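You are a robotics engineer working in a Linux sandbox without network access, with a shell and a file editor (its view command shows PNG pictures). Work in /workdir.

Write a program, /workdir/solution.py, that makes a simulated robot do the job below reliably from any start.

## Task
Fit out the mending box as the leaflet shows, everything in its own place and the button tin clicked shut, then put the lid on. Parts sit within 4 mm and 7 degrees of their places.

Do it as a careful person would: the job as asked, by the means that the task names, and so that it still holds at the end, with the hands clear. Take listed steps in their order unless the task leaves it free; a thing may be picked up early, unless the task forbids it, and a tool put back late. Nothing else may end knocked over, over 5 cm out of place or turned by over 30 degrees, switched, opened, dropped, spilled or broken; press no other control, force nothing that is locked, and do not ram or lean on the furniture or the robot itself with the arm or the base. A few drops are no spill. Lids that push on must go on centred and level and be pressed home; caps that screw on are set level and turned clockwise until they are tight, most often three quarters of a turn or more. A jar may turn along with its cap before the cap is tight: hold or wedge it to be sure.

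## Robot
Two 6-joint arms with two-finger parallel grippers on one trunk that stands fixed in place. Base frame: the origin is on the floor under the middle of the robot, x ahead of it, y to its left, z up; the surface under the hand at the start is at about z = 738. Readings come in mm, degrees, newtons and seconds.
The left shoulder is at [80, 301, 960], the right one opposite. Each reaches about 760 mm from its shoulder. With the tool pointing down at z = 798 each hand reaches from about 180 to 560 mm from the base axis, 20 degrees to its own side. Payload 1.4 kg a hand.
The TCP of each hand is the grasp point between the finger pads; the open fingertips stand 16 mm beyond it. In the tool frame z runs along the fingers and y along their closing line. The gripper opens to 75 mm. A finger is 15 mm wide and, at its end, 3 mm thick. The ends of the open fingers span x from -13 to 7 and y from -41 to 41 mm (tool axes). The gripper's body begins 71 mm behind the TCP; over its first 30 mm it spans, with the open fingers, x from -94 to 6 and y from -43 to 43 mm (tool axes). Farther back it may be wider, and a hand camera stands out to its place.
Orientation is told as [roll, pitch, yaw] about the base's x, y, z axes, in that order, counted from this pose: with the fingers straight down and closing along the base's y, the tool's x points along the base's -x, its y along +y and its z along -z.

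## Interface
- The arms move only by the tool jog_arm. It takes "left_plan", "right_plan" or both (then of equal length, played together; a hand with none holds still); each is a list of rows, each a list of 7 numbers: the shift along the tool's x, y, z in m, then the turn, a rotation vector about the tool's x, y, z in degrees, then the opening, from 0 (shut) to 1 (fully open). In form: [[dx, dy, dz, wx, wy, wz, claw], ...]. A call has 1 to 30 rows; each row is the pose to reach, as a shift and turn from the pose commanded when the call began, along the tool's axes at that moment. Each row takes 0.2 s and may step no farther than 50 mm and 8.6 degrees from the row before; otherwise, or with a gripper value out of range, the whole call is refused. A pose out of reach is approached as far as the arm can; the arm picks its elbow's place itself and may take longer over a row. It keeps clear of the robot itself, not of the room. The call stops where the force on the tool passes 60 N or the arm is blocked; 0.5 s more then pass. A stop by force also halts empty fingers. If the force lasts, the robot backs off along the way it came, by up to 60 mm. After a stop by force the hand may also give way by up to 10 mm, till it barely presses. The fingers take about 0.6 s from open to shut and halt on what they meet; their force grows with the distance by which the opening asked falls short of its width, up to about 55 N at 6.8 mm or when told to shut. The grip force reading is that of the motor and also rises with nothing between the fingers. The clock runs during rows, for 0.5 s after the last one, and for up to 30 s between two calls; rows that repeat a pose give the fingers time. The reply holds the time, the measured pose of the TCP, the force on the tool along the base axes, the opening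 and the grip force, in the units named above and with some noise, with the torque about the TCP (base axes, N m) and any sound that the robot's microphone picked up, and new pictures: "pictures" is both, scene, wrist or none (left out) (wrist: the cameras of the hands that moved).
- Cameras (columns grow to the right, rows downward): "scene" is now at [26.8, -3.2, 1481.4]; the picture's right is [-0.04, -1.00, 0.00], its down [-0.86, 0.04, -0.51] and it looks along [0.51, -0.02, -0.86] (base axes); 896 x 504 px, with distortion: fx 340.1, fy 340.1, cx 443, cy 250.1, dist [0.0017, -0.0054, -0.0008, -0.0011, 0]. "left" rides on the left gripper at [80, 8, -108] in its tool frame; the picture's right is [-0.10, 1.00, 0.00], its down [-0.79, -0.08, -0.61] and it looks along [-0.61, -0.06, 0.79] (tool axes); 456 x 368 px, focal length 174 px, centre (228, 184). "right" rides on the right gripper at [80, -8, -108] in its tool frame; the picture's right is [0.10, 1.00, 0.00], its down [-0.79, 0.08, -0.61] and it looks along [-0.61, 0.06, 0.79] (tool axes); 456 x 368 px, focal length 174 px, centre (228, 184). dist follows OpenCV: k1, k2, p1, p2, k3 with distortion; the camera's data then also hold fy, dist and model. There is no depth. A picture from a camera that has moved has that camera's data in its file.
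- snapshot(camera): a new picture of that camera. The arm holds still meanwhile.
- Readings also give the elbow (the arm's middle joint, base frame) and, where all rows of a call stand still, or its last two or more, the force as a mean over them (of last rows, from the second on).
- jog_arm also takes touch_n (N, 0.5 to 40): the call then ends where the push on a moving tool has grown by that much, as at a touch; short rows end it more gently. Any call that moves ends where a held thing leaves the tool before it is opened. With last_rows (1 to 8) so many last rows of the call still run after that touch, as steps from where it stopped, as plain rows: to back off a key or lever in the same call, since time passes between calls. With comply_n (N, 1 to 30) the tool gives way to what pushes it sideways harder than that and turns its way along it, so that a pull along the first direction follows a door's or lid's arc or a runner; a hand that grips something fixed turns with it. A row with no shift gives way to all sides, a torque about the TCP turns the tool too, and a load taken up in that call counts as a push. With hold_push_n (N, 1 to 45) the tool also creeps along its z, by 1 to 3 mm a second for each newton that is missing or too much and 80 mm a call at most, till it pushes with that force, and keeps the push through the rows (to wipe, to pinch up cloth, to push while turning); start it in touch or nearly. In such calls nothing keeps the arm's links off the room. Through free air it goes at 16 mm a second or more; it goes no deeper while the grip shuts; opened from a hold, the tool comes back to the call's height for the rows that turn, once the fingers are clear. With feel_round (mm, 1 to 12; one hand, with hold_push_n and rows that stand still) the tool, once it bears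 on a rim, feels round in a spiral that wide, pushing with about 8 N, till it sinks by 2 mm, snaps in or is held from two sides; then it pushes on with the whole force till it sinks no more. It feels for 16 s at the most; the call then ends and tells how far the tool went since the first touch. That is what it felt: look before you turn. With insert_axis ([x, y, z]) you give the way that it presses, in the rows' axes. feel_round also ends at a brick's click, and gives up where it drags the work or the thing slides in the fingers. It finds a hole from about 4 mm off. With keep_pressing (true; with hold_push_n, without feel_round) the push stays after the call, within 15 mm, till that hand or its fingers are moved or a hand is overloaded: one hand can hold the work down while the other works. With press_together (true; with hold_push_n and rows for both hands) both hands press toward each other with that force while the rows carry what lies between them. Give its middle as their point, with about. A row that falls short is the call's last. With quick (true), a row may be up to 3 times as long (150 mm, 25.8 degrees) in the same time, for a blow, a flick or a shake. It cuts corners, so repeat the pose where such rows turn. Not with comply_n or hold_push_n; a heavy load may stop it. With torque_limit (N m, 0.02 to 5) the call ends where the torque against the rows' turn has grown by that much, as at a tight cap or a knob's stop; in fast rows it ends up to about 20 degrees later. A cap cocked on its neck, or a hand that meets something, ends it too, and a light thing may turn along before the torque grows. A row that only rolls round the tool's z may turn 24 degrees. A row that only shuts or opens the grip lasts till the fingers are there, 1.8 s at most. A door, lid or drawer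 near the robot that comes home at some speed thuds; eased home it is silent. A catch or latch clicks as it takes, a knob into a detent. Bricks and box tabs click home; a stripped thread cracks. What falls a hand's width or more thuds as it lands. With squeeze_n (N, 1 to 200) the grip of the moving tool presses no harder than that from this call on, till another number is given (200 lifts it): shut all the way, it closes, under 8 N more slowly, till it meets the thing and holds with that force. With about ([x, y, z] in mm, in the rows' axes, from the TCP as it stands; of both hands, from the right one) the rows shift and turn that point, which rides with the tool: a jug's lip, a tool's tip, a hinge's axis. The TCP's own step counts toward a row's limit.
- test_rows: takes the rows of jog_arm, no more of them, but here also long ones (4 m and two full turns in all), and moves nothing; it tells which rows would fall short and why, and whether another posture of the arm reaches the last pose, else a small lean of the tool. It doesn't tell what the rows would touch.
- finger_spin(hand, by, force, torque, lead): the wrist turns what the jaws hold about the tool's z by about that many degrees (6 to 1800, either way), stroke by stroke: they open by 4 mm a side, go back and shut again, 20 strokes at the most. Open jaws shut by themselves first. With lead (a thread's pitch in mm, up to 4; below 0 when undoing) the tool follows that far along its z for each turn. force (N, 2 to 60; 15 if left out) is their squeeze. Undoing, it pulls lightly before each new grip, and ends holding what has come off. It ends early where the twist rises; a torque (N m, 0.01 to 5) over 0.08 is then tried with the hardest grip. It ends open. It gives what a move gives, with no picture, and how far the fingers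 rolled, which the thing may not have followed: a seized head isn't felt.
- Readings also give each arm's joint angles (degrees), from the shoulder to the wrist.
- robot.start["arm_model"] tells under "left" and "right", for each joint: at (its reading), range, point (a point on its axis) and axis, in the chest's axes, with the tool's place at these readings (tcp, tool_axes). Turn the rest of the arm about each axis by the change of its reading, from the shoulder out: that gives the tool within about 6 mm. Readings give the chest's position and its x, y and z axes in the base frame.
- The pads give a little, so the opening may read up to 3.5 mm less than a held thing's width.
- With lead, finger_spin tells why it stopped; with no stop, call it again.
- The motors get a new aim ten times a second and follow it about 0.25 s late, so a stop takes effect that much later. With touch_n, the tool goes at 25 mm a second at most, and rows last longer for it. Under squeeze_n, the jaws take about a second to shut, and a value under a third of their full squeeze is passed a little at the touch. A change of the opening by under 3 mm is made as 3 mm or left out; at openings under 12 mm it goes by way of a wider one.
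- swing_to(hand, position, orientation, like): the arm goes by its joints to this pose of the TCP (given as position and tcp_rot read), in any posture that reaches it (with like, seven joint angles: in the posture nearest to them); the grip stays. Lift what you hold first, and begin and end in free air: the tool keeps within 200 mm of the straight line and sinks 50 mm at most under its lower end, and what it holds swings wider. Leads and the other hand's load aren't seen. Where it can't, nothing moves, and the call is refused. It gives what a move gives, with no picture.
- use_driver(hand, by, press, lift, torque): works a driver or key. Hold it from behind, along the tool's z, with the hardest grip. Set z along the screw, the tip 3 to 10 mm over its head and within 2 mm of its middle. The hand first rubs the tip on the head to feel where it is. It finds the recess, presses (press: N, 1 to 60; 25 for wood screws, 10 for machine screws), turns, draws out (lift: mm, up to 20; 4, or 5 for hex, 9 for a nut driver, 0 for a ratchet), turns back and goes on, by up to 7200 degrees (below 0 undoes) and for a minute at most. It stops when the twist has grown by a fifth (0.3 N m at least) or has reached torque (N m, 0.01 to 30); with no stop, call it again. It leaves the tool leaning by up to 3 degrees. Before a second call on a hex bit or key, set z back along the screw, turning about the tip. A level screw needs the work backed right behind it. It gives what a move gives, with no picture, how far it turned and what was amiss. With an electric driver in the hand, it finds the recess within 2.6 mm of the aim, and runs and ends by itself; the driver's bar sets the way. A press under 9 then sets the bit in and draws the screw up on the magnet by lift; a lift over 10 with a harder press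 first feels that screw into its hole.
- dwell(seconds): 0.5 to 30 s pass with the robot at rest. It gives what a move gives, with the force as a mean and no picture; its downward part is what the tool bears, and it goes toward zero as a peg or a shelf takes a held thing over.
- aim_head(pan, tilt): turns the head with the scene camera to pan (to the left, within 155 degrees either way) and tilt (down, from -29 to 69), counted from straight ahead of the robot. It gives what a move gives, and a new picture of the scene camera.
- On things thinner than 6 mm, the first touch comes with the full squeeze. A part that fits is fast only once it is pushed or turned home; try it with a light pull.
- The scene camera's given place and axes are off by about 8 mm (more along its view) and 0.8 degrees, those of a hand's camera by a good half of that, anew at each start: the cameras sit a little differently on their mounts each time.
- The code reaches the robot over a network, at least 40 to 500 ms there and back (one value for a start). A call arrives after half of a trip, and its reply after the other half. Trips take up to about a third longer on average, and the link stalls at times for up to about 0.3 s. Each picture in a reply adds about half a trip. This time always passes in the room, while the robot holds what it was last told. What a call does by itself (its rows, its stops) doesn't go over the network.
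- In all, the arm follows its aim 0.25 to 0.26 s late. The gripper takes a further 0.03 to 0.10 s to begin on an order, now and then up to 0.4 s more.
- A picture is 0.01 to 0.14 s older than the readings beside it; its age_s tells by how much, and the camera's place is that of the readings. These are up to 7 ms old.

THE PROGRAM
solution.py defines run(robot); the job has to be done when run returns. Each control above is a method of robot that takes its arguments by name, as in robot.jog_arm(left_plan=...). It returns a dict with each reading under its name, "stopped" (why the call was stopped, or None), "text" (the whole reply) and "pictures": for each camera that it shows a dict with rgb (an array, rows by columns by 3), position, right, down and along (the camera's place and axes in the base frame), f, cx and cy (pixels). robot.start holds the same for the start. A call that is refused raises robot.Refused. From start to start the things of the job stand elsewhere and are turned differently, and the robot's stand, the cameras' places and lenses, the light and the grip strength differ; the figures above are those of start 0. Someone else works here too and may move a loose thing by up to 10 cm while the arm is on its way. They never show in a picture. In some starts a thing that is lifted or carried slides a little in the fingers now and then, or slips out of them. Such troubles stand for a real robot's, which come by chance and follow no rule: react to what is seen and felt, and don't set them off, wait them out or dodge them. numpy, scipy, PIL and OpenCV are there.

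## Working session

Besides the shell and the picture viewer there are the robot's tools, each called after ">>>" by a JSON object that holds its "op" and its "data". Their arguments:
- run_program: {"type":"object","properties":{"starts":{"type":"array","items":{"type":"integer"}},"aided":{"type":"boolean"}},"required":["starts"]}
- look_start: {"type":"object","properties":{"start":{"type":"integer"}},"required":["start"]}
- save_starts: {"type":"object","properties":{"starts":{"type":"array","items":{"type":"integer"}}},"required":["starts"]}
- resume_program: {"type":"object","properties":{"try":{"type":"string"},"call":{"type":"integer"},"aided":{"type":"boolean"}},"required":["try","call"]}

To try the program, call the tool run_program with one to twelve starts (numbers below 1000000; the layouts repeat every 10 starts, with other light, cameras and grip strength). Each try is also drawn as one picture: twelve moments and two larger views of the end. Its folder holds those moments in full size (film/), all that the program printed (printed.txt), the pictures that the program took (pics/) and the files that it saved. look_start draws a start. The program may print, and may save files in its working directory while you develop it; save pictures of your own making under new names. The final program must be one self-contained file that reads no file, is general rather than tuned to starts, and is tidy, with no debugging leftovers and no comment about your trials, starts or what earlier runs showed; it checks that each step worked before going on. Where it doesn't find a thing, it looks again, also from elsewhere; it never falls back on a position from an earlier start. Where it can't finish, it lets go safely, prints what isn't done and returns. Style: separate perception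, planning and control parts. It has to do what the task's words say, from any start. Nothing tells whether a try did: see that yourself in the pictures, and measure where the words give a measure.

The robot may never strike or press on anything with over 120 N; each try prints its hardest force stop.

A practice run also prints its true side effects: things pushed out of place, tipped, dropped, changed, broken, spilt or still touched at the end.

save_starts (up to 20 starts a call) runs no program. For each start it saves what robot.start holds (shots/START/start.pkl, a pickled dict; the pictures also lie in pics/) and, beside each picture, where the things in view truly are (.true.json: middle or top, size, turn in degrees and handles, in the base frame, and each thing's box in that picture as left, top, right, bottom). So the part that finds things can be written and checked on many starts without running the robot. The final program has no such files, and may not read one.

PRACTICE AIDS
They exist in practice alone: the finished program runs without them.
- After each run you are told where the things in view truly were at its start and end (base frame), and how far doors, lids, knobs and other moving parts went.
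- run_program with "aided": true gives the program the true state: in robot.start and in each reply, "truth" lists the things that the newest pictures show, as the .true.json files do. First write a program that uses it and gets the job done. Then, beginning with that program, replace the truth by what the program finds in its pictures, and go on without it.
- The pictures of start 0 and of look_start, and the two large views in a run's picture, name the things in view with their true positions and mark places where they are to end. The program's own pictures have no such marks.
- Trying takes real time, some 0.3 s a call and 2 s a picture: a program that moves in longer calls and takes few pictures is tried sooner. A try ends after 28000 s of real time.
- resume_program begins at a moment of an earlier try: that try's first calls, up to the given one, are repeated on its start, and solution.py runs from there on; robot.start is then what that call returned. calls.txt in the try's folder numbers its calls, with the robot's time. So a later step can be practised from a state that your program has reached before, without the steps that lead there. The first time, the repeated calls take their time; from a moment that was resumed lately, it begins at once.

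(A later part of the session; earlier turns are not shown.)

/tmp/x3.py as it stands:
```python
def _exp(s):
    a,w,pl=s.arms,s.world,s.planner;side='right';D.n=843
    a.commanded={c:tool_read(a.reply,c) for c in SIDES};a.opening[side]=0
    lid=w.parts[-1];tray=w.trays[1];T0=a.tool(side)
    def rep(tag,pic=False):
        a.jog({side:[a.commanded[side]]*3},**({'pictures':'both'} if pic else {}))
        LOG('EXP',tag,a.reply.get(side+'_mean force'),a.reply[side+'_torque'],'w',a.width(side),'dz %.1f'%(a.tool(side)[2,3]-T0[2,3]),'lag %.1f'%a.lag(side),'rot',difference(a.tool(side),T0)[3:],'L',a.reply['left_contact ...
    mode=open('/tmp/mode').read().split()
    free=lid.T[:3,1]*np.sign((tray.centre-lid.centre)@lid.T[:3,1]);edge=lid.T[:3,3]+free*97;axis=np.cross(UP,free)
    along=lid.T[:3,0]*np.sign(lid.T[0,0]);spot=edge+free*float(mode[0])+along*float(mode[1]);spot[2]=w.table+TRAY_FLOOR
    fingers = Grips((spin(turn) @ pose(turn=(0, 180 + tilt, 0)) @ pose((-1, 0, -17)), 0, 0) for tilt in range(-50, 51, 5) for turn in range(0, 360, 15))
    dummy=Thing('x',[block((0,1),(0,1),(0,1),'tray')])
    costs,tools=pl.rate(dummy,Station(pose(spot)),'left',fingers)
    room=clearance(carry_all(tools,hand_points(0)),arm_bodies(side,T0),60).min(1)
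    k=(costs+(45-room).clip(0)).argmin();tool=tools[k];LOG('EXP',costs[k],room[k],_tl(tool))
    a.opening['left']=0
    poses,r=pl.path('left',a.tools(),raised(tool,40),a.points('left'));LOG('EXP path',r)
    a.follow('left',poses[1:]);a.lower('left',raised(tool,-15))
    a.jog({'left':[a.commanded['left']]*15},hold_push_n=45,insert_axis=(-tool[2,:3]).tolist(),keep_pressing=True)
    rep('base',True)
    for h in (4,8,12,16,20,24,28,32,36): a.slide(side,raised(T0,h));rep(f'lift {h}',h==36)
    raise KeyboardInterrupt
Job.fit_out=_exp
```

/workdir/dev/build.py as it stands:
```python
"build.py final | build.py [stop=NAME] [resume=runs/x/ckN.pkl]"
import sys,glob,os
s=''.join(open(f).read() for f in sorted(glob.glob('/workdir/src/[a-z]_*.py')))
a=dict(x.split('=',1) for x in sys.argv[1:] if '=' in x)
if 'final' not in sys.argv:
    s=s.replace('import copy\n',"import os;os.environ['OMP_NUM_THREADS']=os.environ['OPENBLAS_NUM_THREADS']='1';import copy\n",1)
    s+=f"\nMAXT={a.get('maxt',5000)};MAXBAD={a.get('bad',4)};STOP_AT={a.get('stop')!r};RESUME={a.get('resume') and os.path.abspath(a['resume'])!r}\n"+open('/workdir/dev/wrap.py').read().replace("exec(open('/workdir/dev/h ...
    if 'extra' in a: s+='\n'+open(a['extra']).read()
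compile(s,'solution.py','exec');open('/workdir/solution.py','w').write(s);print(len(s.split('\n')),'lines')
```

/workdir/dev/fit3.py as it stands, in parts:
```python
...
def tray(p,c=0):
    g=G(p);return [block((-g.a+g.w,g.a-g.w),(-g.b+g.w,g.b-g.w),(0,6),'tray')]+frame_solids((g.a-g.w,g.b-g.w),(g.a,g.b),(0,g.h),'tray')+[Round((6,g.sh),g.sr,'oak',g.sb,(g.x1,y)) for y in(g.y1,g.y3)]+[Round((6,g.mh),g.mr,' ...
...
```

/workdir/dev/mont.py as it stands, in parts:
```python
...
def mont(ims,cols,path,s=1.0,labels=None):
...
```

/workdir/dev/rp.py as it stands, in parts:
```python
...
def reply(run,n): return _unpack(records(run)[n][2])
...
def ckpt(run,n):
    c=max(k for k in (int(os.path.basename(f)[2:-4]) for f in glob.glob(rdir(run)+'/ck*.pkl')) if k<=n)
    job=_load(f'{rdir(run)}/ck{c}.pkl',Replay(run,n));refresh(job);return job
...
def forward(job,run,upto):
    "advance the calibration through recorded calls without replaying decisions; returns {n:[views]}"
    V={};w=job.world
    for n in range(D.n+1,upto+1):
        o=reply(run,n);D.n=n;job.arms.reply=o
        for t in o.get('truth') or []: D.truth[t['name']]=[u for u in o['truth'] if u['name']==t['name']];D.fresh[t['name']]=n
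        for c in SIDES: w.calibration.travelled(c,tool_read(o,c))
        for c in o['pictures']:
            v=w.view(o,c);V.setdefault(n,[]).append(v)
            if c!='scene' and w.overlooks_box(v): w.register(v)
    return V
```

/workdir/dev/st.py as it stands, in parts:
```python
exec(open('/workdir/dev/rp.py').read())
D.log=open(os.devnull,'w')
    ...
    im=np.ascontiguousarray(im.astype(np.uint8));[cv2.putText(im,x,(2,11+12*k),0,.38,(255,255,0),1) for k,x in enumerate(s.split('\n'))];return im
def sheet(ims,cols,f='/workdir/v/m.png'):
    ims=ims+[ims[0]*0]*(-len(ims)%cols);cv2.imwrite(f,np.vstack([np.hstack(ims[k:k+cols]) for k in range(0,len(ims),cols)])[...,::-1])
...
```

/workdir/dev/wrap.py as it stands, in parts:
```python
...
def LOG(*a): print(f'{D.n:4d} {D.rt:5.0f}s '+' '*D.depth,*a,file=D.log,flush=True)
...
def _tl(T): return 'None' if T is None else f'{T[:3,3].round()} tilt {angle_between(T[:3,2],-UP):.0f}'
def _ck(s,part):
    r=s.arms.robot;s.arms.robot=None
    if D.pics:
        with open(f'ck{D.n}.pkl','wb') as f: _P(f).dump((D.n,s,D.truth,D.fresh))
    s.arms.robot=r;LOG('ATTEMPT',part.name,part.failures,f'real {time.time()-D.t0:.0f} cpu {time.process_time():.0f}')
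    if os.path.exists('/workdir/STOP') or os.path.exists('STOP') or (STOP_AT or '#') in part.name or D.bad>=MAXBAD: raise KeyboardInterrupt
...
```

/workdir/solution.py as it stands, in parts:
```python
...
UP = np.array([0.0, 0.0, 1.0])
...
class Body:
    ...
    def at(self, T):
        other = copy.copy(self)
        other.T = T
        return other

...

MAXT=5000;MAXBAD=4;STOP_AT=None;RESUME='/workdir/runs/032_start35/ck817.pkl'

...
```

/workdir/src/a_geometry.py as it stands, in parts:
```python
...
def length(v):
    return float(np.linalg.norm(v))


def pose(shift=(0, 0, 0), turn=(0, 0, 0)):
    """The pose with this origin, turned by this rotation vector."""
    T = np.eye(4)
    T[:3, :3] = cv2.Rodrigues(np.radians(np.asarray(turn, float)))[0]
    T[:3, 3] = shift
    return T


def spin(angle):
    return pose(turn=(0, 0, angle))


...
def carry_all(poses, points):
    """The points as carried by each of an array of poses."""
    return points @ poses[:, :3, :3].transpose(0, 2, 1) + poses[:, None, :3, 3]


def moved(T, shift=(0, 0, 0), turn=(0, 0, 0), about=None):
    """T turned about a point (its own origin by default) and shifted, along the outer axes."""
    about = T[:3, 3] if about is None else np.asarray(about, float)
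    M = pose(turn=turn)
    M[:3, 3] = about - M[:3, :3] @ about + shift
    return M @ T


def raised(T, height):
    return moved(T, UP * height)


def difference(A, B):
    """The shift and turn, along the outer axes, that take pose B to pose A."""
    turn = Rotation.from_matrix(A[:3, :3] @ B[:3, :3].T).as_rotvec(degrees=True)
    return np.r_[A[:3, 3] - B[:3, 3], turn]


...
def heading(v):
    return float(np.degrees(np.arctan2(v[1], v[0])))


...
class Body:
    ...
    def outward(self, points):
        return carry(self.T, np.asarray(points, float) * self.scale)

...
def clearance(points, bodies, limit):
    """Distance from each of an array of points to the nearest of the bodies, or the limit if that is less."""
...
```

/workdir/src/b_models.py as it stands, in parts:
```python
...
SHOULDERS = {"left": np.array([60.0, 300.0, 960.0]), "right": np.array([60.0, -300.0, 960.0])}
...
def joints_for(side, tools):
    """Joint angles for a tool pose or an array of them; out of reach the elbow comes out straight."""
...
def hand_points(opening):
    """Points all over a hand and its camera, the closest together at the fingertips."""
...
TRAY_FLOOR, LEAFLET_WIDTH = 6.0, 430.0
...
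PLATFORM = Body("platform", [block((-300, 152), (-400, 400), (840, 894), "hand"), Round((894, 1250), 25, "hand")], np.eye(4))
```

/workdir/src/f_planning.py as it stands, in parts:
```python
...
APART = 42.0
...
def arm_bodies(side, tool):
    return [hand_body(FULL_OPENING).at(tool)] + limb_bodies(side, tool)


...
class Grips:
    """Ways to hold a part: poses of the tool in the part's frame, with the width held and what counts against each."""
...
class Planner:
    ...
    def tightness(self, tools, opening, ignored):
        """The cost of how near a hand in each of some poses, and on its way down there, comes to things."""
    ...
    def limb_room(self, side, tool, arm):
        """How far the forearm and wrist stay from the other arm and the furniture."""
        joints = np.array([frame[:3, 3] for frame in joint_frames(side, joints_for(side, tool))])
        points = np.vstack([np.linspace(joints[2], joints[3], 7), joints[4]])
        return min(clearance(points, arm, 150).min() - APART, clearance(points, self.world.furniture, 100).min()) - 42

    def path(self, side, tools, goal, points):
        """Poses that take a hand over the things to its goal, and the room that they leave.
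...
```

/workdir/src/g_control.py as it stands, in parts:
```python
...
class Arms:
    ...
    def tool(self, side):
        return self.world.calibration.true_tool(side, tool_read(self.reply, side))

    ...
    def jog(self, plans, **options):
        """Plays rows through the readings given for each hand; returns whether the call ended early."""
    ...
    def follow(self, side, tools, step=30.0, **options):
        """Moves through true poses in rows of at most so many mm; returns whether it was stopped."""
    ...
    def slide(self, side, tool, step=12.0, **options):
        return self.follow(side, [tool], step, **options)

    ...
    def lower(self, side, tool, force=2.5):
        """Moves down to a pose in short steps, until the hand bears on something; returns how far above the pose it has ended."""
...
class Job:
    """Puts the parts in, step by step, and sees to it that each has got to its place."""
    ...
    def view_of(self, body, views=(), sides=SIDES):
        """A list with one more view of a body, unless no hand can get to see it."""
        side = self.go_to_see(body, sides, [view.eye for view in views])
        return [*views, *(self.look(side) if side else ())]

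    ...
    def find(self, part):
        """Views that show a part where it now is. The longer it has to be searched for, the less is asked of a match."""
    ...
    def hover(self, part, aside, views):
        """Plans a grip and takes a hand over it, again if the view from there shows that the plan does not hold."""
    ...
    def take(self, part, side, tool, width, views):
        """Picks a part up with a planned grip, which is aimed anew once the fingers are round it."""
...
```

```bash
cd /workdir && cat > /tmp/t5.py <<'E'
exec(open('/workdir/dev/rp.py').read())
run='032_start35'
s=ckpt(run,817);a,w,pl=s.arms,s.world,s.planner;side='right'
a.reply=reply(run,843);T0=a.tool(side)
lid=w.parts[-1];tray=w.trays[1]
free=lid.T[:3,1]*np.sign((tray.centre-lid.centre)@lid.T[:3,1]);edge=lid.T[:3,3]+free*97
along=lid.T[:3,0]*np.sign(lid.T[0,0])
for u in (14,20,30,45):
  for v in (-130,-90,-55,0,60):
    spot=edge+free*u+along*v;spot[2]=w.table+TRAY_FLOOR
    az=heading(spot-SHOULDERS['left'])
    fingers = Grips((spin(az+turn) @ pose(turn=(0, 180 - tilt, 0)) @spin(roll)@ pose((-1, 0, -21)), 0, 0) for tilt in range(0, 66, 5) for turn in range(-30,31,15) for roll in (-90,-45,0,45,90))
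    tools=pose(spot)@fingers.poses
    room=w.calibration.room('left',tools);t=pl.tightness(tools,0,())
    other_room=clearance(carry_all(tools,hand_points(0)),arm_bodies(side,T0),80).min(1)
    c=np.where(room>.3,t+5/(room.clip(0)+1),np.inf);k=c.argmin()
    print(u,v,round(length((spot-SHOULDERS['left'])[:2])),(room>.3).sum(),np.isfinite(t).sum(),round(c[k],1),_tl(tools[k]),joints_for('left',tools[k]),round(other_room[k]))
E
python /tmp/t5.py
```

```text
14 -130 654 162 221 3.7 [ 260. -309.  765.] tilt 40 [-69.9  76.3  37.7  27.3  11.   13.4] 53
14 -90 675 135 293 2.1 [ 297. -318.  764.] tilt 40 [-70.6  70.6  56.4  13.9   8.8 100.6] 80
14 -55 696 107 305 2.3 [ 330. -327.  764.] tilt 40 [-68.1  77.9  41.3  21.7   8.8 100.6] 61
14 0 730 53 303 5.9 [ 378. -339.  761.] tilt 50 [-67.8  89.4  25.1  15.6  -3.4  87.2] 46
14 60 770 2 299 44.1 [ 439. -349.  757.] tilt 65 [-60.  101.2  13.8   0.8  13.6  96.5] 52
20 -130 648 166 225 3.1 [ 261. -304.  765.] tilt 40 [-69.6  73.9  42.6  24.8  11.   13.4] 53
20 -90 670 139 293 1.2 [ 298. -313.  764.] tilt 40 [-70.3  69.2  59.3  12.4   8.8 100.6] 80
20 -55 691 113 304 1.8 [ 332. -321.  764.] tilt 40 [-67.8  75.8  45.4  19.5   8.8 100.6] 62
20 0 726 60 304 5.7 [ 380. -333.  761.] tilt 50 [-67.6  85.7  32.7  11.7  -3.4  87.2] 51
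20 60 766 3 298 42.0 [ 440. -344.  757.] tilt 65 [-59.7  95.9  24.8  -5.   13.6  96.5] 57
30 -130 640 178 230 2.2 [ 263. -294.  765.] tilt 40 [-69.1  70.5  49.4  21.4  11.   13.4] 53
30 -90 662 154 296 1.0 [ 301. -304.  765.] tilt 35 [-70.1  70.3  53.5  21.9   7.6 101. ] 80
30 -55 683 126 302 1.8 [ 334. -311.  764.] tilt 40 [-67.4  73.   51.4  16.5   8.8 100.6] 76
30 0 718 72 299 4.7 [ 383. -325.  763.] tilt 45 [-67.   90.9  18.2  26.   -3.1  86.9] 52
30 60 759 11 305 33.9 [ 440. -335.  757.] tilt 65 [-54.8  96.2  24.4  -5.5   4.  -88.2] 80
45 -130 627 189 238 1.6 [ 264. -281.  766.] tilt 35 [-70.7  70.7  46.6  27.6   0.    0. ] 65
45 -90 650 164 298 0.9 [ 301. -291.  765.] tilt 35 [-72.5  69.3  55.6  20.1  -2.7  86.1] 80
45 -55 671 139 301 2.0 [ 337. -298.  765.] tilt 35 [-66.9  73.4  47.2  25.2   7.6 101. ] 80
45 0 707 87 296 6.7 [ 382. -312.  761.] tilt 50 [-69.7  88.   27.5  16.8 -17.4  74.8] 49
45 60 748 25 299 34.9 [ 446. -321.  760.] tilt 55 [-58.8  89.9  28.    8.   11.9  98.5] 68
```

```bash
cd /workdir && python - <<'E'
s=open('/tmp/x3.py').read()
i=s.index('    fingers = Grips');j=s.index("    a.opening['left']=0")
s=s[:i]+'''    az=heading(spot-SHOULDERS['left'])
    tools=np.array([pose(spot)@spin(az+turn) @ pose(turn=(0, 180 - tilt, 0)) @spin(roll)@ pose((-1, 0, -21)) for tilt in range(0, 66, 5) for turn in range(-30,31,15) for roll in (-90,-45,0,45,90)])
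    room=w.calibration.room('left',tools);c=np.where(room>.3,pl.tightness(tools,0,())+5/(room.clip(0)+1)+3*tools[:,2,2],np.inf);tool=tools[c.argmin()];LOG('EXP',c.min(),_tl(tool))
'''+s[j:]
s=s.replace("a.follow('left',poses[1:])","assert r>0;a.follow('left',poses[1:])")
open('/tmp/x3.py','w').write(s)
E
echo "16 -65" > /tmp/mode; python dev/build.py resume=runs/032_start35/ck817.pkl extra=/tmp/x3.py
```

```text
2900 lines
```

>>> {"op": "resume_program", "data": {"try": "032_start35", "call": 843, "aided": true}}

```text
start 35: the program ran to its end; ended at 1762 s after 0 calls; force stops 0; side effects: mb lid is still touched; picture: runs/035_start35/film.png
truly, at the start (base frame, mm): mending box middle [478.0, -118.0, 773.0], turned -102.0 degrees; long divider middle [380.0, -354.0, 771.0], turned -14.0 degrees; short divider middle [351.0, -292.0, 771.0], turned -14.0 degrees; short divider middle [427.0, -338.0, 771.0], turned -14.0 degrees; mending box lid middle [355.0, -458.0, 783.0], turned -14.0 degrees; white thread reel middle [532.0, 83.0, 776.0], turned -102.0 degrees; yellow thread reel middle [456.0, 127.0, 776.0], turned 60.0 degrees; red thread reel middle [604.0, 205.0, 776.0], turned 143.0 degrees; green thread reel middle [560.0, 218.0, 776.0], turned -102.0 degrees; blue thread reel middle [632.0, 49.0, 776.0], turned 6.0 degrees; black thread reel middle [801.0, 194.0, 770.0], turned 161.0 degrees; gold thimble middle [387.0, 263.0, 758.0], turned 93.0 degrees; silver thimble middle [392.0, 90.0, 761.0], turned -119.0 degrees; green needle case middle [469.0, 167.0, 782.0], turned -102.0 degrees; purple needle case middle [494.0, 333.0, 782.0], turned -163.0 degrees; pin cushion middle [574.0, 286.0, 777.0], turned -102.0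 degrees
truly, at the end (base frame, mm): mending box middle [479.0, -119.0, 773.0], turned -102.0 degrees; long divider middle [499.0, -123.0, 775.0], turned 78.0 degrees; short divider middle [488.0, -73.0, 775.0], turned -12.0 degrees; short divider middle [470.0, -164.0, 775.0], turned -12.0 degrees; mending box lid middle [354.0, -459.0, 783.0], turned -14.0 degrees; white thread reel middle [556.0, -18.0, 780.0], turned -91.0 degrees; yellow thread reel middle [546.0, -60.0, 780.0], turned 63.0 degrees; red thread reel middle [536.0, -109.0, 780.0], turned 140.0 degrees; green thread reel middle [528.0, -151.0, 780.0], turned -137.0 degrees; blue thread reel middle [518.0, -199.0, 780.0], turned 108.0 degrees; black thread reel middle [509.0, -242.0, 780.0], turned 104.0 degrees; gold thimble middle [499.0, -7.0, 795.0], turned -122.0 degrees; silver thimble middle [489.0, -47.0, 795.0], turned 132.0 degrees; green needle case middle [480.0, -98.0, 786.0], turned -136.0 degrees; purple needle case middle [472.0, -139.0, 786.0], turned -145.0 degrees; pin cushion middle [445.0, -17.0, 781.0], turned -151.0 degrees
Traceback (most recent call last):
  File "solution.py", line 2867, in run
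    try: _run(Rec(robot))
         ~~~~^^^^^^^^^^^^
  File "solution.py", line 2756, in run
    job.fit_out()
    ~~~~~~~~~~~^^
  File "solution.py", line 2894, in _exp
    assert r>0;a.follow('left',poses[1:]);a.lower('left',raised(tool,-15))
           ^^^
AssertionError
```

```bash
cd /workdir; grep -E "EXP|Error|Trace" runs/035*/log.txt
```

```text
 843     0s  EXP -0.2566360094931337 [ 321. -322.  764.] tilt 40
 843     0s  EXP path -5.556093646649913
Traceback (most recent call last):
AssertionError
```

```bash
cd /workdir && cat > /tmp/t6.py <<'E'
exec(open('/tmp/t5.py').read().split('for u in')[0])
for v in (-65,-40):
  spot=edge+free*16+along*v;spot[2]=w.table+TRAY_FLOOR
  az=heading(spot-SHOULDERS['left'])
  tools=np.array([pose(spot)@spin(az+turn) @ pose(turn=(0, 180 - tilt, 0)) @spin(roll)@ pose((-1, 0, -21)) for tilt in range(0, 66, 5) for turn in range(-30,31,15) for roll in (-90,-45,0,45,90)])
  room=w.calibration.room('left',tools);c=np.where(room>.3,pl.tightness(tools,0,())+5/(room.clip(0)+1)+3*tools[:,2,2],np.inf)
  arm=arm_bodies('right',T0)
  for k in np.argsort(c)[:10]:
    tool=tools[k];poses,r=pl.path('left',a.tools(),raised(tool,40),hand_points(0))
    hand=carry_all(np.array(poses),hand_points(0))
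    print(v,round(c[k],1),_tl(tool),joints_for('left',tool),round(r),'plat',clearance(hand,[PLATFORM],60).min().round(),'arm',(clearance(hand,arm,100).min()-APART).round(),'limb',round(min(pl.limb_room('left',T,arm) for T in poses)))
E
python /tmp/t6.py
```

```text
 817     0s  path left room 10 [0.1s]
-65 -0.3 [ 321. -322.  764.] tilt 40 [-68.7  74.8  47.6  18.4   8.8 100.6] 10 plat 60.0 arm 9.0 limb 58
 817     0s  path left room 9 [0.1s]
-65 0.2 [ 321. -324.  765.] tilt 35 [-69.   82.1  29.4  34.2   7.7 101.1] 9 plat 60.0 arm 4.0 limb 58
 817     0s  path left room 10 [0.1s]
-65 0.8 [ 321. -321.  763.] tilt 45 [-68.4  71.5  58.2   6.2   9.9 100. ] 10 plat 60.0 arm 10.0 limb 58
 817     0s  path left room 10 [0.0s]
-65 0.9 [ 317. -322.  763.] tilt 45 [-72.1  74.   53.1   8.   -3.3  86.7] 10 plat 39.0 arm 10.0 limb 40
 817     0s  path left room 10 [0.1s]
-65 1.3 [ 318. -324.  764.] tilt 40 [-72.   78.3  40.4  21.3  -2.9  86.5] 10 plat 41.0 arm 9.0 limb 37
 817     0s  path left room 10 [0.0s]
-65 1.5 [ 317. -321.  761.] tilt 50 [-72.2  72.1  61.5  -3.5  -3.6  87. ] 10 plat 38.0 arm 10.0 limb 44
 817     0s  path left room 10 [0.1s]
-65 2.0 [ 325. -321.  763.] tilt 45 [-64.6  73.1  54.   12.9  22.5 114.5] 10 plat 60.0 arm 10.0 limb 58
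 817     0s  path left room 10 [0.1s]
-65 2.4 [ 325. -322.  764.] tilt 40 [-65.3  76.5  43.3  24.8  20.  115.7] 10 plat 60.0 arm 10.0 limb 58
 817     0s  path left room 11 [0.1s]
-65 2.7 [ 321. -320.  761.] tilt 50 [-68.1  70.   65.7  -4.8  10.9  99.3] 11 plat 60.0 arm 11.0 limb 58
 817     0s  path left room 11 [0.1s]
-65 3.1 [ 325. -320.  761.] tilt 50 [-64.   71.5  61.6   2.1  25.  113. ] 11 plat 60.0 arm 11.0 limb 58
 817     0s  path left room 5 [0.1s]
-40 0.5 [ 345. -328.  764.] tilt 40 [-67.   81.9  33.   25.9   8.8 100.6] 5 plat 60.0 arm 3.0 limb 58
 817     0s  path left room 8 [0.1s]
-40 1.1 [ 345. -327.  763.] tilt 45 [-66.7  76.3  48.2  11.4   9.9 100. ] 8 plat 60.0 arm 7.0 limb 58
 817     0s  path left room 3 [0.1s]
-40 1.7 [ 341. -329.  763.] tilt 45 [-70.3  79.6  41.5  14.   -3.2  86.8] 3 plat 60.0 arm 2.0 limb 55
 817     0s  path left room 9 [0.1s]
-40 2.6 [ 345. -326.  761.] tilt 50 [-66.5  73.9  57.4  -0.4  10.9  99.3] 9 plat 60.0 arm 9.0 limb 58
 817     0s  path left room 4 [0.1s]
-40 3.3 [ 341. -327.  761.] tilt 50 [-70.4  76.3  52.5   1.3  -3.5  87. ] 4 plat 60.0 arm 4.0 limb 58
 817     0s  path left room -3 [0.1s]
-40 3.9 [ 342. -330.  764.] tilt 40 [-70.2  91.3  13.8  35.   -2.8  86.6] -3 plat 60.0 arm -3.0 limb 19
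 817     0s  path left room 1 [0.0s]
-40 4.3 [ 334. -330.  758.] tilt 60 [ -70.3   74.9   63.9  -13.8  -29.3 -108.9] 1 plat 26.0 arm 1.0 limb 58
 817     0s  path left room -2 [0.0s]
-40 4.9 [ 335. -331.  760.] tilt 55 [ -69.8   74.7   59.2   -3.7  -27.2 -111.1] -2 plat 31.0 arm -2.0 limb 58
 817     0s  path left room -5 [0.0s]
-40 4.9 [ 336. -331.  761.] tilt 50 [ -69.2   75.7   52.5    6.9  -24.9 -112.9] -5 plat 36.0 arm -5.0 limb 58
 817     0s  path left room -1 [0.0s]
-40 5.4 [ 340. -330.  763.] tilt 45 [-65.6  90.4  13.8  31.8 -10.4 -55.6] -1 plat 42.0 arm -1.0 limb 58
```

```bash
cd /workdir && python - <<'E'
s=open('/tmp/x3.py').read()
s=s.replace("raised(tool,40),a.points","raised(tool@pose(-UP*45),25),a.points").replace("a.lower('left'","a.slide('left',raised(tool,12));a.lower('left'")
open('/tmp/x3.py','w').write(s)
E
python dev/build.py resume=runs/032_start35/ck817.pkl extra=/tmp/x3.py
```

```text
2900 lines
```

>>> {"op": "resume_program", "data": {"try": "032_start35", "call": 843, "aided": true}}

```text
start 35: the program ran to its end; ended at 1805 s after 28 calls; force stops 0; side effects: mb lid tray is still touched; mb lid is still touched; picture: runs/036_start35/film.png
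truly, at the start (base frame, mm): mending box middle [478.0, -118.0, 773.0], turned -102.0 degrees; long divider middle [380.0, -354.0, 771.0], turned -14.0 degrees; short divider middle [351.0, -292.0, 771.0], turned -14.0 degrees; short divider middle [427.0, -338.0, 771.0], turned -14.0 degrees; mending box lid middle [355.0, -458.0, 783.0], turned -14.0 degrees; white thread reel middle [532.0, 83.0, 776.0], turned -102.0 degrees; yellow thread reel middle [456.0, 127.0, 776.0], turned 60.0 degrees; red thread reel middle [604.0, 205.0, 776.0], turned 143.0 degrees; green thread reel middle [560.0, 218.0, 776.0], turned -102.0 degrees; blue thread reel middle [632.0, 49.0, 776.0], turned 6.0 degrees; black thread reel middle [801.0, 194.0, 770.0], turned 161.0 degrees; gold thimble middle [387.0, 263.0, 758.0], turned 93.0 degrees; silver thimble middle [392.0, 90.0, 761.0], turned -119.0 degrees; green needle case middle [469.0, 167.0, 782.0], turned -102.0 degrees; purple needle case middle [494.0, 333.0, 782.0], turned -163.0 degrees; pin cushion middle [574.0, 286.0, 777.0], turned -102.0 degrees
truly, at the end (base frame, mm): mending box middle [479.0, -119.0, 773.0], turned -102.0 degrees; long divider middle [499.0, -123.0, 775.0], turned 78.0 degrees; short divider middle [488.0, -73.0, 775.0], turned -12.0 degrees; short divider middle [470.0, -164.0, 775.0], turned -12.0 degrees; mending box lid middle [374.0, -509.0, 814.0], turned -17.0 degrees; white thread reel middle [556.0, -18.0, 780.0], turned -91.0 degrees; yellow thread reel middle [546.0, -60.0, 780.0], turned 63.0 degrees; red thread reel middle [536.0, -109.0, 780.0], turned 140.0 degrees; green thread reel middle [528.0, -151.0, 780.0], turned -137.0 degrees; blue thread reel middle [518.0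, -199.0, 780.0], turned 108.0 degrees; black thread reel middle [509.0, -242.0, 780.0], turned 104.0 degrees; gold thimble middle [499.0, -7.0, 795.0], turned -122.0 degrees; silver thimble middle [489.0, -47.0, 795.0], turned 132.0 degrees; green needle case middle [480.0, -98.0, 786.0], turned -136.0 degrees; purple needle case middle [472.0, -139.0, 786.0], turned -145.0 degrees; pin cushion middle [445.0, -17.0, 781.0], turned -151.0 degrees
stopped
```

```bash
cd /workdir; grep -E "EXP|Error|Trace" runs/036*/log.txt
```

```text
 843     0s  EXP -0.2566360094931337 [ 321. -322.  764.] tilt 40
 843     0s  EXP path 9.44668111382235
 853  1783s  EXP base [4.46, -19.16, -11.86] [1.39, -0.21, 0.23] w 15.6 dz 5.5 lag 4.3 rot [-8.  -5.9  0.4] L [-12.9, 28.7, 33.5] [328.1, -376.6, 762.2] None []
 855  1786s  EXP lift 4 [5.12, -19.82, -11.83] [1.19, -0.33, 0.15] w 15.6 dz 8.9 lag 3.8 rot [-8.9 -6.   0. ] L [-7.9, 19.1, 27.8] [329.4, -381.9, 769.5] None []
 857  1788s  EXP lift 8 [5.08, -19.51, -11.81] [1.09, -0.08, 0.18] w 15.3 dz 12.5 lag 3.4 rot [-9.  -5.9 -0.2] L [-7.5, 18.3, 28.1] [329.7, -383.6, 772.4] None []
 859  1790s  EXP lift 12 [5.14, -18.81, -12.24] [1.0, -0.19, 0.12] w 15.0 dz 16.6 lag 3.5 rot [-9.  -5.8 -0.4] L [-7.2, 15.6, 25.0] [329.8, -384.4, 773.9] None []
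 861  1793s  EXP lift 16 [4.95, -19.19, -12.29] [0.92, -0.3, -0.05] w 14.7 dz 19.7 lag 2.7 rot [-9.1 -5.5 -0.7] L [-6.2, 15.9, 25.0] [329.6, -385.3, 774.9] None []
 863  1795s  EXP lift 20 [5.15, -18.86, -12.41] [0.92, -0.05, -0.01] w 14.4 dz 23.5 lag 2.5 rot [-9.2 -5.3 -0.8] L [-8.0, 16.7, 26.5] [329.4, -386.1, 776.5] None []
 865  1797s  EXP lift 24 [5.44, -18.46, -13.31] [0.69, -0.14, -0.11] w 14.4 dz 27.5 lag 2.4 rot [-9.3 -5.2 -0.9] L [-6.4, 13.3, 25.9] [329.2, -386.9, 777.8] None []
 867  1800s  EXP lift 28 [5.89, -17.8, -16.08] [0.38, 0.0, -0.25] w 14.4 dz 30.7 lag 1.7 rot [-9.6 -4.8 -1.5] L [-6.3, 14.2, 25.1] [329.1, -387.7, 778.8] None []
 869  1802s  EXP lift 32 [7.0, -16.42, -20.11] [-0.1, 0.2, -0.43] w 14.4 dz 33.3 lag 0.4 rot [-9.7 -4.3 -2. ] L [-6.6, 14.7, 26.1] [328.6, -388.5, 779.7] None []
 871  1804s  EXP lift 36 [7.64, -15.27, -22.04] [-0.44, 0.14, -0.47] w 14.4 dz 36.0 lag -0.9 rot [-10.   -4.1  -2.1] L [-7.2, 16.0, 25.7] [328.3, -388.8, 780.6] None []
```

```bash
cd /workdir && python - <<'E'
s=open('/tmp/x3.py').read()
i=s.index("    a.jog({'left':[a.commanded['left']]*15}");j=s.index("    raise Key")
s=s[:i]+'''    start=a.tool('left')
    def bear(force):
      for _ in range(25):
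        felt=np.array(a.reply['left_contact_force']);shift,turn=difference(start,a.tool('left')).reshape(2,3)
        LOG('EXP bear',felt,shift,turn,a.reply['stopped'])
        if felt[2]>force: break
        a.jog({'left':[moved(a.commanded['left'],(shift+0.7*felt)*(1,1,0)-5*UP,turn)]})
    bear(40)
    rep('base',True)
    for h in (4,8,12,16,20,24,28,32,36,40): a.slide(side,raised(T0,h));rep(f'lift {h}',h in(24,40))
'''+s[j:]
open('/tmp/x3.py','w').write(s)
E
python dev/build.py resume=runs/032_start35/ck817.pkl extra=/tmp/x3.py
```

```text
2907 lines
```

>>> {"op": "resume_program", "data": {"try": "032_start35", "call": 843, "aided": true}}

```text
start 35: the program ran to its end; ended at 1829 s after 54 calls; force stops 0; side effects: mb lid tray is still touched; mb lid is still touched; picture: runs/037_start35/film.png
truly, at the start (base frame, mm): mending box middle [478.0, -118.0, 773.0], turned -102.0 degrees; long divider middle [380.0, -354.0, 771.0], turned -14.0 degrees; short divider middle [351.0, -292.0, 771.0], turned -14.0 degrees; short divider middle [427.0, -338.0, 771.0], turned -14.0 degrees; mending box lid middle [355.0, -458.0, 783.0], turned -14.0 degrees; white thread reel middle [532.0, 83.0, 776.0], turned -102.0 degrees; yellow thread reel middle [456.0, 127.0, 776.0], turned 60.0 degrees; red thread reel middle [604.0, 205.0, 776.0], turned 143.0 degrees; green thread reel middle [560.0, 218.0, 776.0], turned -102.0 degrees; blue thread reel middle [632.0, 49.0, 776.0], turned 6.0 degrees; black thread reel middle [801.0, 194.0, 770.0], turned 161.0 degrees; gold thimble middle [387.0, 263.0, 758.0], turned 93.0 degrees; silver thimble middle [392.0, 90.0, 761.0], turned -119.0 degrees; green needle case middle [469.0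, 167.0, 782.0], turned -102.0 degrees; purple needle case middle [494.0, 333.0, 782.0], turned -163.0 degrees; pin cushion middle [574.0, 286.0, 777.0], turned -102.0 degrees
truly, at the end (base frame, mm): mending box middle [479.0, -119.0, 773.0], turned -102.0 degrees; long divider middle [499.0, -123.0, 775.0], turned 78.0 degrees; short divider middle [488.0, -73.0, 775.0], turned -12.0 degrees; short divider middle [470.0, -164.0, 775.0], turned -12.0 degrees; mending box lid middle [359.0, -476.0, 812.0], turned -13.0 degrees; white thread reel middle [556.0, -18.0, 780.0], turned -91.0 degrees; yellow thread reel middle [546.0, -60.0, 780.0], turned 63.0 degrees; red thread reel middle [536.0, -109.0, 780.0], turned 140.0 degrees; green thread reel middle [528.0, -151.0, 780.0], turned -137.0 degrees; blue thread reel middle [518.0, -199.0, 780.0], turned 108.0 degrees; black thread reel middle [509.0, -242.0, 780.0], turned 104.0 degrees; gold thimble middle [499.0, -7.0, 795.0], turned -122.0 degrees; silver thimble middle [489.0, -47.0, 795.0], turned 132.0 degrees; green needle case middle [480.0, -98.0, 786.0], turned -136.0 degrees; purple needle case middle [472.0, -139.0, 786.0], turned -145.0 degrees; pin cushion middle [445.0, -17.0, 781.0], turned -151.0 degrees
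stopped
```

```bash
cd /workdir; grep -E "EXP|Error|Trace" runs/037*/log.txt
```

```text
 843     0s  EXP -0.2566360094931337 [ 321. -322.  764.] tilt 40
 843     0s  EXP path 9.44668111382235
 852  1779s  EXP bear [0.3 0.1 0.3] [0. 0. 0.] [0. 0. 0.] None
 853  1780s  EXP bear [0.1 1.5 3.3] [-0.6 -0.3  1.4] [ 0.1 -0.  -0. ] None
 854  1781s  EXP bear [-1.1  2.8  4.8] [-1.   0.6  2.5] [ 0.6  0.3 -0.1] None
 855  1782s  EXP bear [-1.3  4.3  6.7] [-1.5  1.6  3.4] [1.  0.5 0.1] None
 856  1783s  EXP bear [-0.6  1.3  8.5] [-1.2  2.2  2.8] [1.9 1.  0. ] None
 857  1784s  EXP bear [-0.1  3.1  8.2] [-1.   2.1  4. ] [0.5 0.3 0.1] None
 858  1785s  EXP bear [-1.   1.9  8.6] [-1.   1.6  4.6] [1.  0.5 0.2] None
 859  1786s  EXP bear [-1.1  4.  10.1] [-0.4  1.6  6. ] [0.9 0.5 0.2] None
 860  1787s  EXP bear [-1.3  1.6 13. ] [-0.8  1.1  6.3] [1.2 0.7 0.1] None
 861  1788s  EXP bear [-1.3  5.6 14.1] [-0.3  1.3  8.2] [0.7 0.4 0.2] None
 862  1789s  EXP bear [-1.7  3.8 16.3] [-0.9  0.9  8.1] [1.2 0.6 0. ] None
 863  1790s  EXP bear [-0.7  3.6 16.7] [-0.9  1.1  8.6] [0.9 0.6 0.1] None
 864  1791s  EXP bear [-1.7  4.8 18.2] [-0.2  1.2  9.8] [0.8 0.4 0.2] None
 865  1792s  EXP bear [-0.7  4.5 18.4] [ 0.5  0.3 11.1] [1.1 0.3 0.1] None
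 866  1793s  EXP bear [-3.3  7.  21.9] [ 0.1 -1.  13.4] [ 0.3  0.2 -0. ] None
 867  1794s  EXP bear [-1.5  6.  22.1] [ 0.2 -1.2 13.8] [ 1.1  0.5 -0. ] None
 868  1795s  EXP bear [-2.6  7.6 26.9] [-0.6 -1.9 16.7] [ 0.   0.1 -0. ] None
 869  1796s  EXP bear [-2.1  7.7 25. ] [ 1.6 -2.5 20.6] [0.8 0.4 0.1] None
 870  1797s  EXP bear [-4.1 10.8 29.1] [-0.2 -3.8 22.3] [ 0.4  0.4 -0.1] None
 871  1798s  EXP bear [-3.6  9.3 30.3] [ 0.7 -3.5 23.2] [ 1.   0.6 -0. ] None
 872  1799s  EXP bear [-5.3 11.6 34.4] [ 0.9 -3.3 24.3] [0.9 0.5 0.1] None
 873  1800s  EXP bear [-5.3 12.  33.9] [ 1.9 -3.3 25.1] [1.  0.7 0.2] None
 874  1800s  EXP bear [-5.4 12.5 38.6] [ 0.7 -3.9 26.1] [1.  0.6 0.1] None
 875  1802s  EXP bear [-5.6 14.  39.3] [ 2.8 -3.2 26.9] [1.4 0.7 0.2] None
 876  1803s  EXP bear [-8.4 19.6 43. ] [ 0.  -4.6 28.7] [1.3 0.6 0. ] None
 877  1804s  EXP base [-0.23, -7.1, 0.07] [0.8, -0.33, -0.17] w 14.4 dz 0.2 lag -0.2 rot [-1.8 -1.  -0.9] L [-7.0, 14.6, 40.7] [306.6, -333.5, 755.3] None []
 879  1807s  EXP lift 4 [0.74, -7.98, -6.42] [0.85, -0.13, -0.12] w 14.4 dz 1.3 lag -2.9 rot [-1.9 -1.  -1.1] L [-6.6, 14.5, 39.5] [306.0, -334.5, 755.5] None []
 881  1809s  EXP lift 8 [2.72, -10.06, -14.38] [0.9, -0.13, -0.13] w 14.4 dz 3.4 lag -4.9 rot [-2.2 -1.1 -1. ] L [-4.3, 11.2, 36.2] [306.1, -336.2, 756.5] None []
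 883  1812s  EXP lift 12 [3.21, -10.21, -18.55] [0.9, -0.07, -0.21] w 14.4 dz 6.1 lag -6.1 rot [-2.4 -1.3 -1. ] L [-4.5, 11.6, 37.9] [306.3, -337.2, 757.3] None []
 885  1814s  EXP lift 16 [3.03, -9.19, -20.2] [0.74, 0.11, -0.26] w 14.4 dz 9.3 lag -6.9 rot [-2.6 -1.1 -1.1] L [-3.9, 9.5, 37.5] [306.5, -338.4, 758.1] None []
 887  1816s  EXP lift 20 [3.9, -8.56, -21.94] [0.34, 0.31, -0.31] w 14.4 dz 11.9 lag -8.2 rot [-2.8 -0.7 -1.6] L [-3.8, 8.4, 35.8] [306.3, -339.3, 758.9] None []
 889  1818s  EXP lift 24 [3.64, -8.03, -23.32] [0.22, 0.42, -0.5] w 14.4 dz 14.6 lag -9.5 rot [-3.2 -0.3 -1.8] L [-3.1, 10.0, 35.9] [306.2, -340.3, 759.8] None []
 891  1821s  EXP lift 28 [0.63, -2.25, -10.52] [0.33, 0.05, -0.12] w 14.4 dz 12.2 lag -0.2 rot [-3.1  0.  -2.6] L [-0.6, 2.3, 6.8] [312.0, -354.7, 784.1] None []
 893  1824s  EXP lift 32 [2.56, -3.9, -17.68] [-0.46, 0.06, -0.17] w 14.4 dz 28.0 lag -3.9 rot [-3.4  0.1 -0.1] L [-0.6, 3.7, 8.7] [313.6, -358.4, 790.8] None []
 895  1826s  EXP lift 36 [2.12, -3.89, -17.56] [-0.47, 0.05, -0.11] w 14.4 dz 31.9 lag -4.1 rot [-3.5  0.2  0.1] L [-0.6, 2.3, 8.8] [314.1, -359.2, 792.2] None []
 897  1828s  EXP lift 40 [2.63, -3.93, -17.77] [-0.53, 0.11, -0.14] w 14.4 dz 35.7 lag -4.3 rot [-3.4  0.4 -0. ] L [-1.6, 2.7, 8.8] [314.2, -360.2, 794.0] None []
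```

```bash
cd /workdir && python - <<'E'
exec(open('/workdir/dev/rp.py').read())
ims=[];L=[]
for n in (877,889):
    P=reply('037_start35',n)['pictures']
    ims.append(cv2.resize(P['right']['rgb'],(744,600)));L.append(str(n))
    ims.append(cv2.resize(np.uint8(np.clip(P['scene']['rgb'][150:350,420:668]*1.4,0,255)),(744,600),interpolation=cv2.INTER_CUBIC));L.append(str(n))
mont(ims,2,'/workdir/v/m.png',1,L)
print(reply('037_start35',890)['text'][-900:]);print(reply('037_start35',890)['stopped'])
E
```

```text
.5, 783.3]
left_tcp_rot: [53.6, 3.4, -174.1]
left_contact_force: [0.0, 2.4, 5.5]
left_torque: [-0.04, 0.05, 0.05]
left_grip_width: 0.0
left_grasp_force: 37.8
left_joint angles: [70.2, 73.8, 0.0, 55.8, -2.7, 80.8, -101.0]
left_elbow: [152.9, 43.0, 1034.0]
right_position: [357.5, -472.1, 818.8]
right_tcp_rot: [-4.4, -13.7, -11.6]
right_contact_force: [-0.1, -3.4, -10.0]
right_torque: [0.28, -0.12, -0.06]
right_grip_width: 14.4
right_grasp_force: 54.1
right_joint angles: [-27.9, 21.7, 0.0, 116.7, 27.3, 90.4, -15.8]
right_elbow: [163.9, -355.0, 1204.8]
right joints allow a turn about the tool's z of: [140.0, -100.0]
chest position: [0.2, -0.2, 960.0]
chest axes: [[1.0, 0.0, -0.0001], [0.0, 1.0, 0.0002], [0.0001, -0.0002, 1.0]]
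head pan, tilt: [-14.9, 55.9]
stops so far: 1
stopped in row 1 (left hand): the arm was blocked (hand on something outside); the commanded pose is now the measured one
stopped in row 1 (left hand): the arm was blocked (hand on something outside); the commanded pose is now the measured one
```

View /workdir/v/m.png

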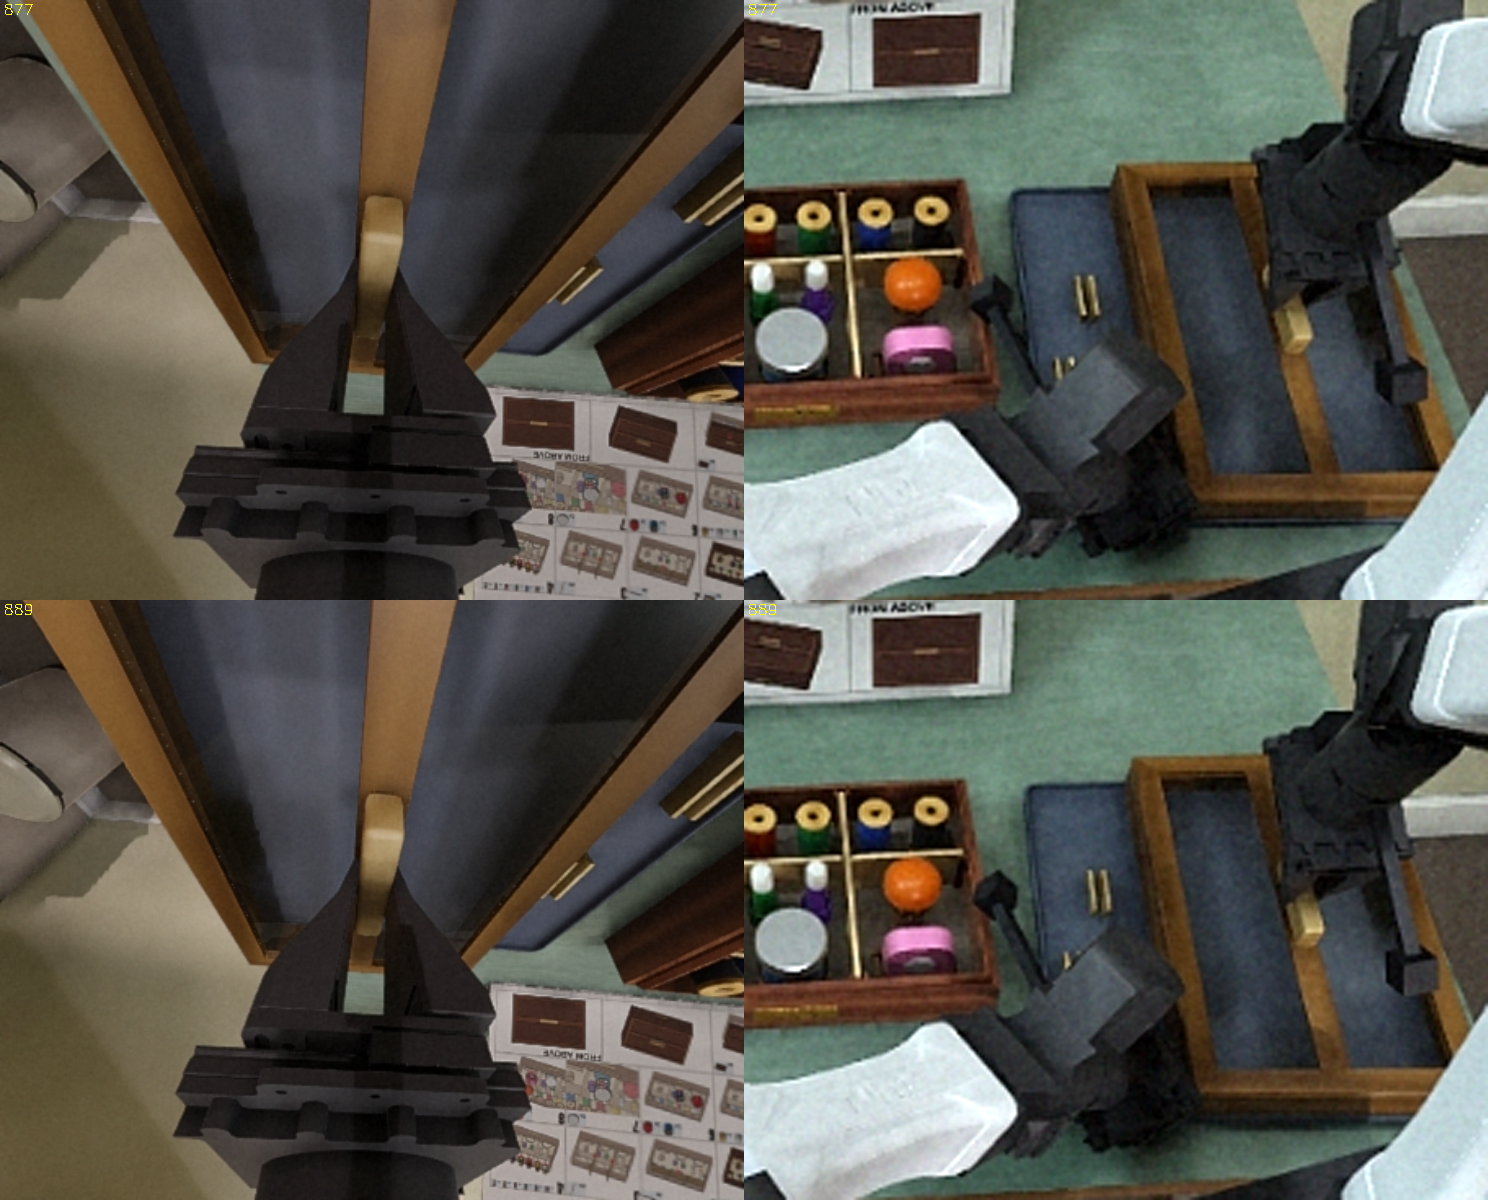

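```bash
cd /workdir && cat > /tmp/x4.py <<'E'
def _exp(s):
    a,w,pl=s.arms,s.world,s.planner;lid=w.parts[-1]
    views=s.find(lid)
    probe=w.parts[3]
    free=np.sign((w.trays[1].centre-lid.centre)@lid.T[:3,1])
    for p in ((145,free*97,0),(-145,free*97,0),(0,free*97,0),(145,-free*97,0),(-145,-free*97,0)):
        b=probe.at(pose(lid.outward(np.multiply(p,1.12))));V=[]
        for k in range(2): V=s.view_of(b,V,['right']);LOG('EXP view',p)
    side, tool, width, stations = s.hover(lid, False, views)
    _ck(s,lid)
    s.take(lid, side, tool, width, views)
    a.jog({side:[a.commanded[side]]*3},pictures='both')
    LOG('EXP',a.reply.get(side+'_mean force'),a.reply[side+'_torque'])
    raise KeyboardInterrupt
Job.fit_out=_exp
E
python dev/build.py extra=/tmp/x4.py
```

```text
2894 lines
```

>>> {"op": "run_program", "data": {"starts": [25,35], "aided": true}}

```text
start 25: the program ran to its end; ended at 328 s after 94 calls; force stops 0; side effects: mb lid is still touched; picture: runs/038_start25/film.png
truly, at the start (base frame, mm): mending box middle [478.0, -118.0, 773.0], turned -102.0 degrees; long divider middle [380.0, -354.0, 771.0], turned -14.0 degrees; short divider middle [351.0, -292.0, 771.0], turned -14.0 degrees; short divider middle [427.0, -338.0, 771.0], turned -14.0 degrees; mending box lid middle [355.0, -458.0, 783.0], turned -14.0 degrees; white thread reel middle [532.0, 83.0, 776.0], turned -102.0 degrees; yellow thread reel middle [456.0, 127.0, 776.0], turned 60.0 degrees; red thread reel middle [604.0, 205.0, 776.0], turned 143.0 degrees; green thread reel middle [560.0, 218.0, 776.0], turned -102.0 degrees; blue thread reel middle [632.0, 49.0, 776.0], turned 6.0 degrees; black thread reel middle [801.0, 194.0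, 770.0], turned 161.0 degrees; gold thimble middle [386.0, 264.0, 758.0], turned 94.0 degrees; silver thimble middle [392.0, 90.0, 761.0], turned -119.0 degrees; green needle case middle [469.0, 167.0, 782.0], turned -102.0 degrees; purple needle case middle [494.0, 333.0, 782.0], turned -163.0 degrees; pin cushion middle [574.0, 286.0, 777.0], turned -102.0 degrees
truly, at the end (base frame, mm): mending box middle [478.0, -118.0, 773.0], turned -102.0 degrees; long divider middle [380.0, -358.0, 852.0], turned -14.0 degrees; short divider middle [351.0, -296.0, 851.0], turned -14.0 degrees; short divider middle [427.0, -342.0, 851.0], turned -14.0 degrees; mending box lid middle [355.0, -461.0, 867.0], turned -14.0 degrees; white thread reel middle [532.0, 83.0, 776.0], turned -102.0 degrees; yellow thread reel middle [456.0, 127.0, 776.0], turned 60.0 degrees; red thread reel middle [604.0, 205.0, 776.0], turned 143.0 degrees; green thread reel middle [560.0, 218.0, 776.0], turned -102.0 degrees; blue thread reel middle [632.0, 49.0, 776.0], turned 6.0 degrees; black thread reel middle [801.0, 194.0, 770.0], turned 161.0 degrees; gold thimble middle [386.0, 264.0, 758.0], turned 94.0 degrees; silver thimble middle [392.0, 90.0, 761.0], turned -119.0 degrees; green needle case middle [469.0, 167.0, 782.0], turned -102.0 degrees; purple needle case middle [494.0, 333.0, 782.0], turned -163.0 degrees; pin cushion middle [574.0, 286.0, 777.0], turned -102.0 degrees
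stopped

start 35: the program ran to its end; ended at 312 s after 91 calls; force stops 0; side effects: mb lid is still touched; picture: runs/038_start35/film.png
truly, at the start (base frame, mm): mending box middle [478.0, -118.0, 773.0], turned -102.0 degrees; long divider middle [380.0, -354.0, 771.0], turned -14.0 degrees; short divider middle [351.0, -292.0, 771.0], turned -14.0 degrees; short divider middle [427.0, -338.0, 771.0], turned -14.0 degrees; mending box lid middle [355.0, -458.0, 783.0], turned -14.0 degrees; white thread reel middle [532.0, 83.0, 776.0], turned -102.0 degrees; yellow thread reel middle [456.0, 127.0, 776.0], turned 60.0 degrees; red thread reel middle [604.0, 205.0, 776.0], turned 143.0 degrees; green thread reel middle [560.0, 218.0, 776.0], turned -102.0 degrees; blue thread reel middle [632.0, 49.0, 776.0], turned 6.0 degrees; black thread reel middle [801.0, 194.0, 770.0], turned 161.0 degrees; gold thimble middle [387.0, 263.0, 758.0], turned 93.0 degrees; silver thimble middle [392.0, 90.0, 761.0], turned -119.0 degrees; green needle case middle [469.0, 167.0, 782.0], turned -102.0 degrees; purple needle case middle [494.0, 333.0, 782.0], turned -163.0 degrees; pin cushion middle [574.0, 286.0, 777.0], turned -102.0 degrees
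truly, at the end (base frame, mm): mending box middle [478.0, -118.0, 773.0], turned -102.0 degrees; long divider middle [377.0, -358.0, 851.0], turned -14.0 degrees; short divider middle [348.0, -296.0, 850.0], turned -14.0 degrees; short divider middle [425.0, -342.0, 850.0], turned -14.0 degrees; mending box lid middle [352.0, -462.0, 865.0], turned -14.0 degrees; white thread reel middle [532.0, 83.0, 776.0], turned -102.0 degrees; yellow thread reel middle [456.0, 127.0, 776.0], turned 60.0 degrees; red thread reel middle [604.0, 205.0, 776.0], turned 143.0 degrees; green thread reel middle [560.0, 218.0, 776.0], turned -102.0 degrees; blue thread reel middle [632.0, 49.0, 776.0], turned 6.0 degrees; black thread reel middle [801.0, 194.0, 770.0], turned 161.0 degrees; gold thimble middle [387.0, 263.0, 758.0], turned 93.0 degrees; silver thimble middle [392.0, 90.0, 761.0], turned -119.0 degrees; green needle case middle [469.0, 167.0, 782.0], turned -102.0 degrees; purple needle case middle [494.0, 333.0, 782.0], turned -163.0 degrees; pin cushion middle [574.0, 286.0, 777.0], turned -102.0 degrees
stopped
```

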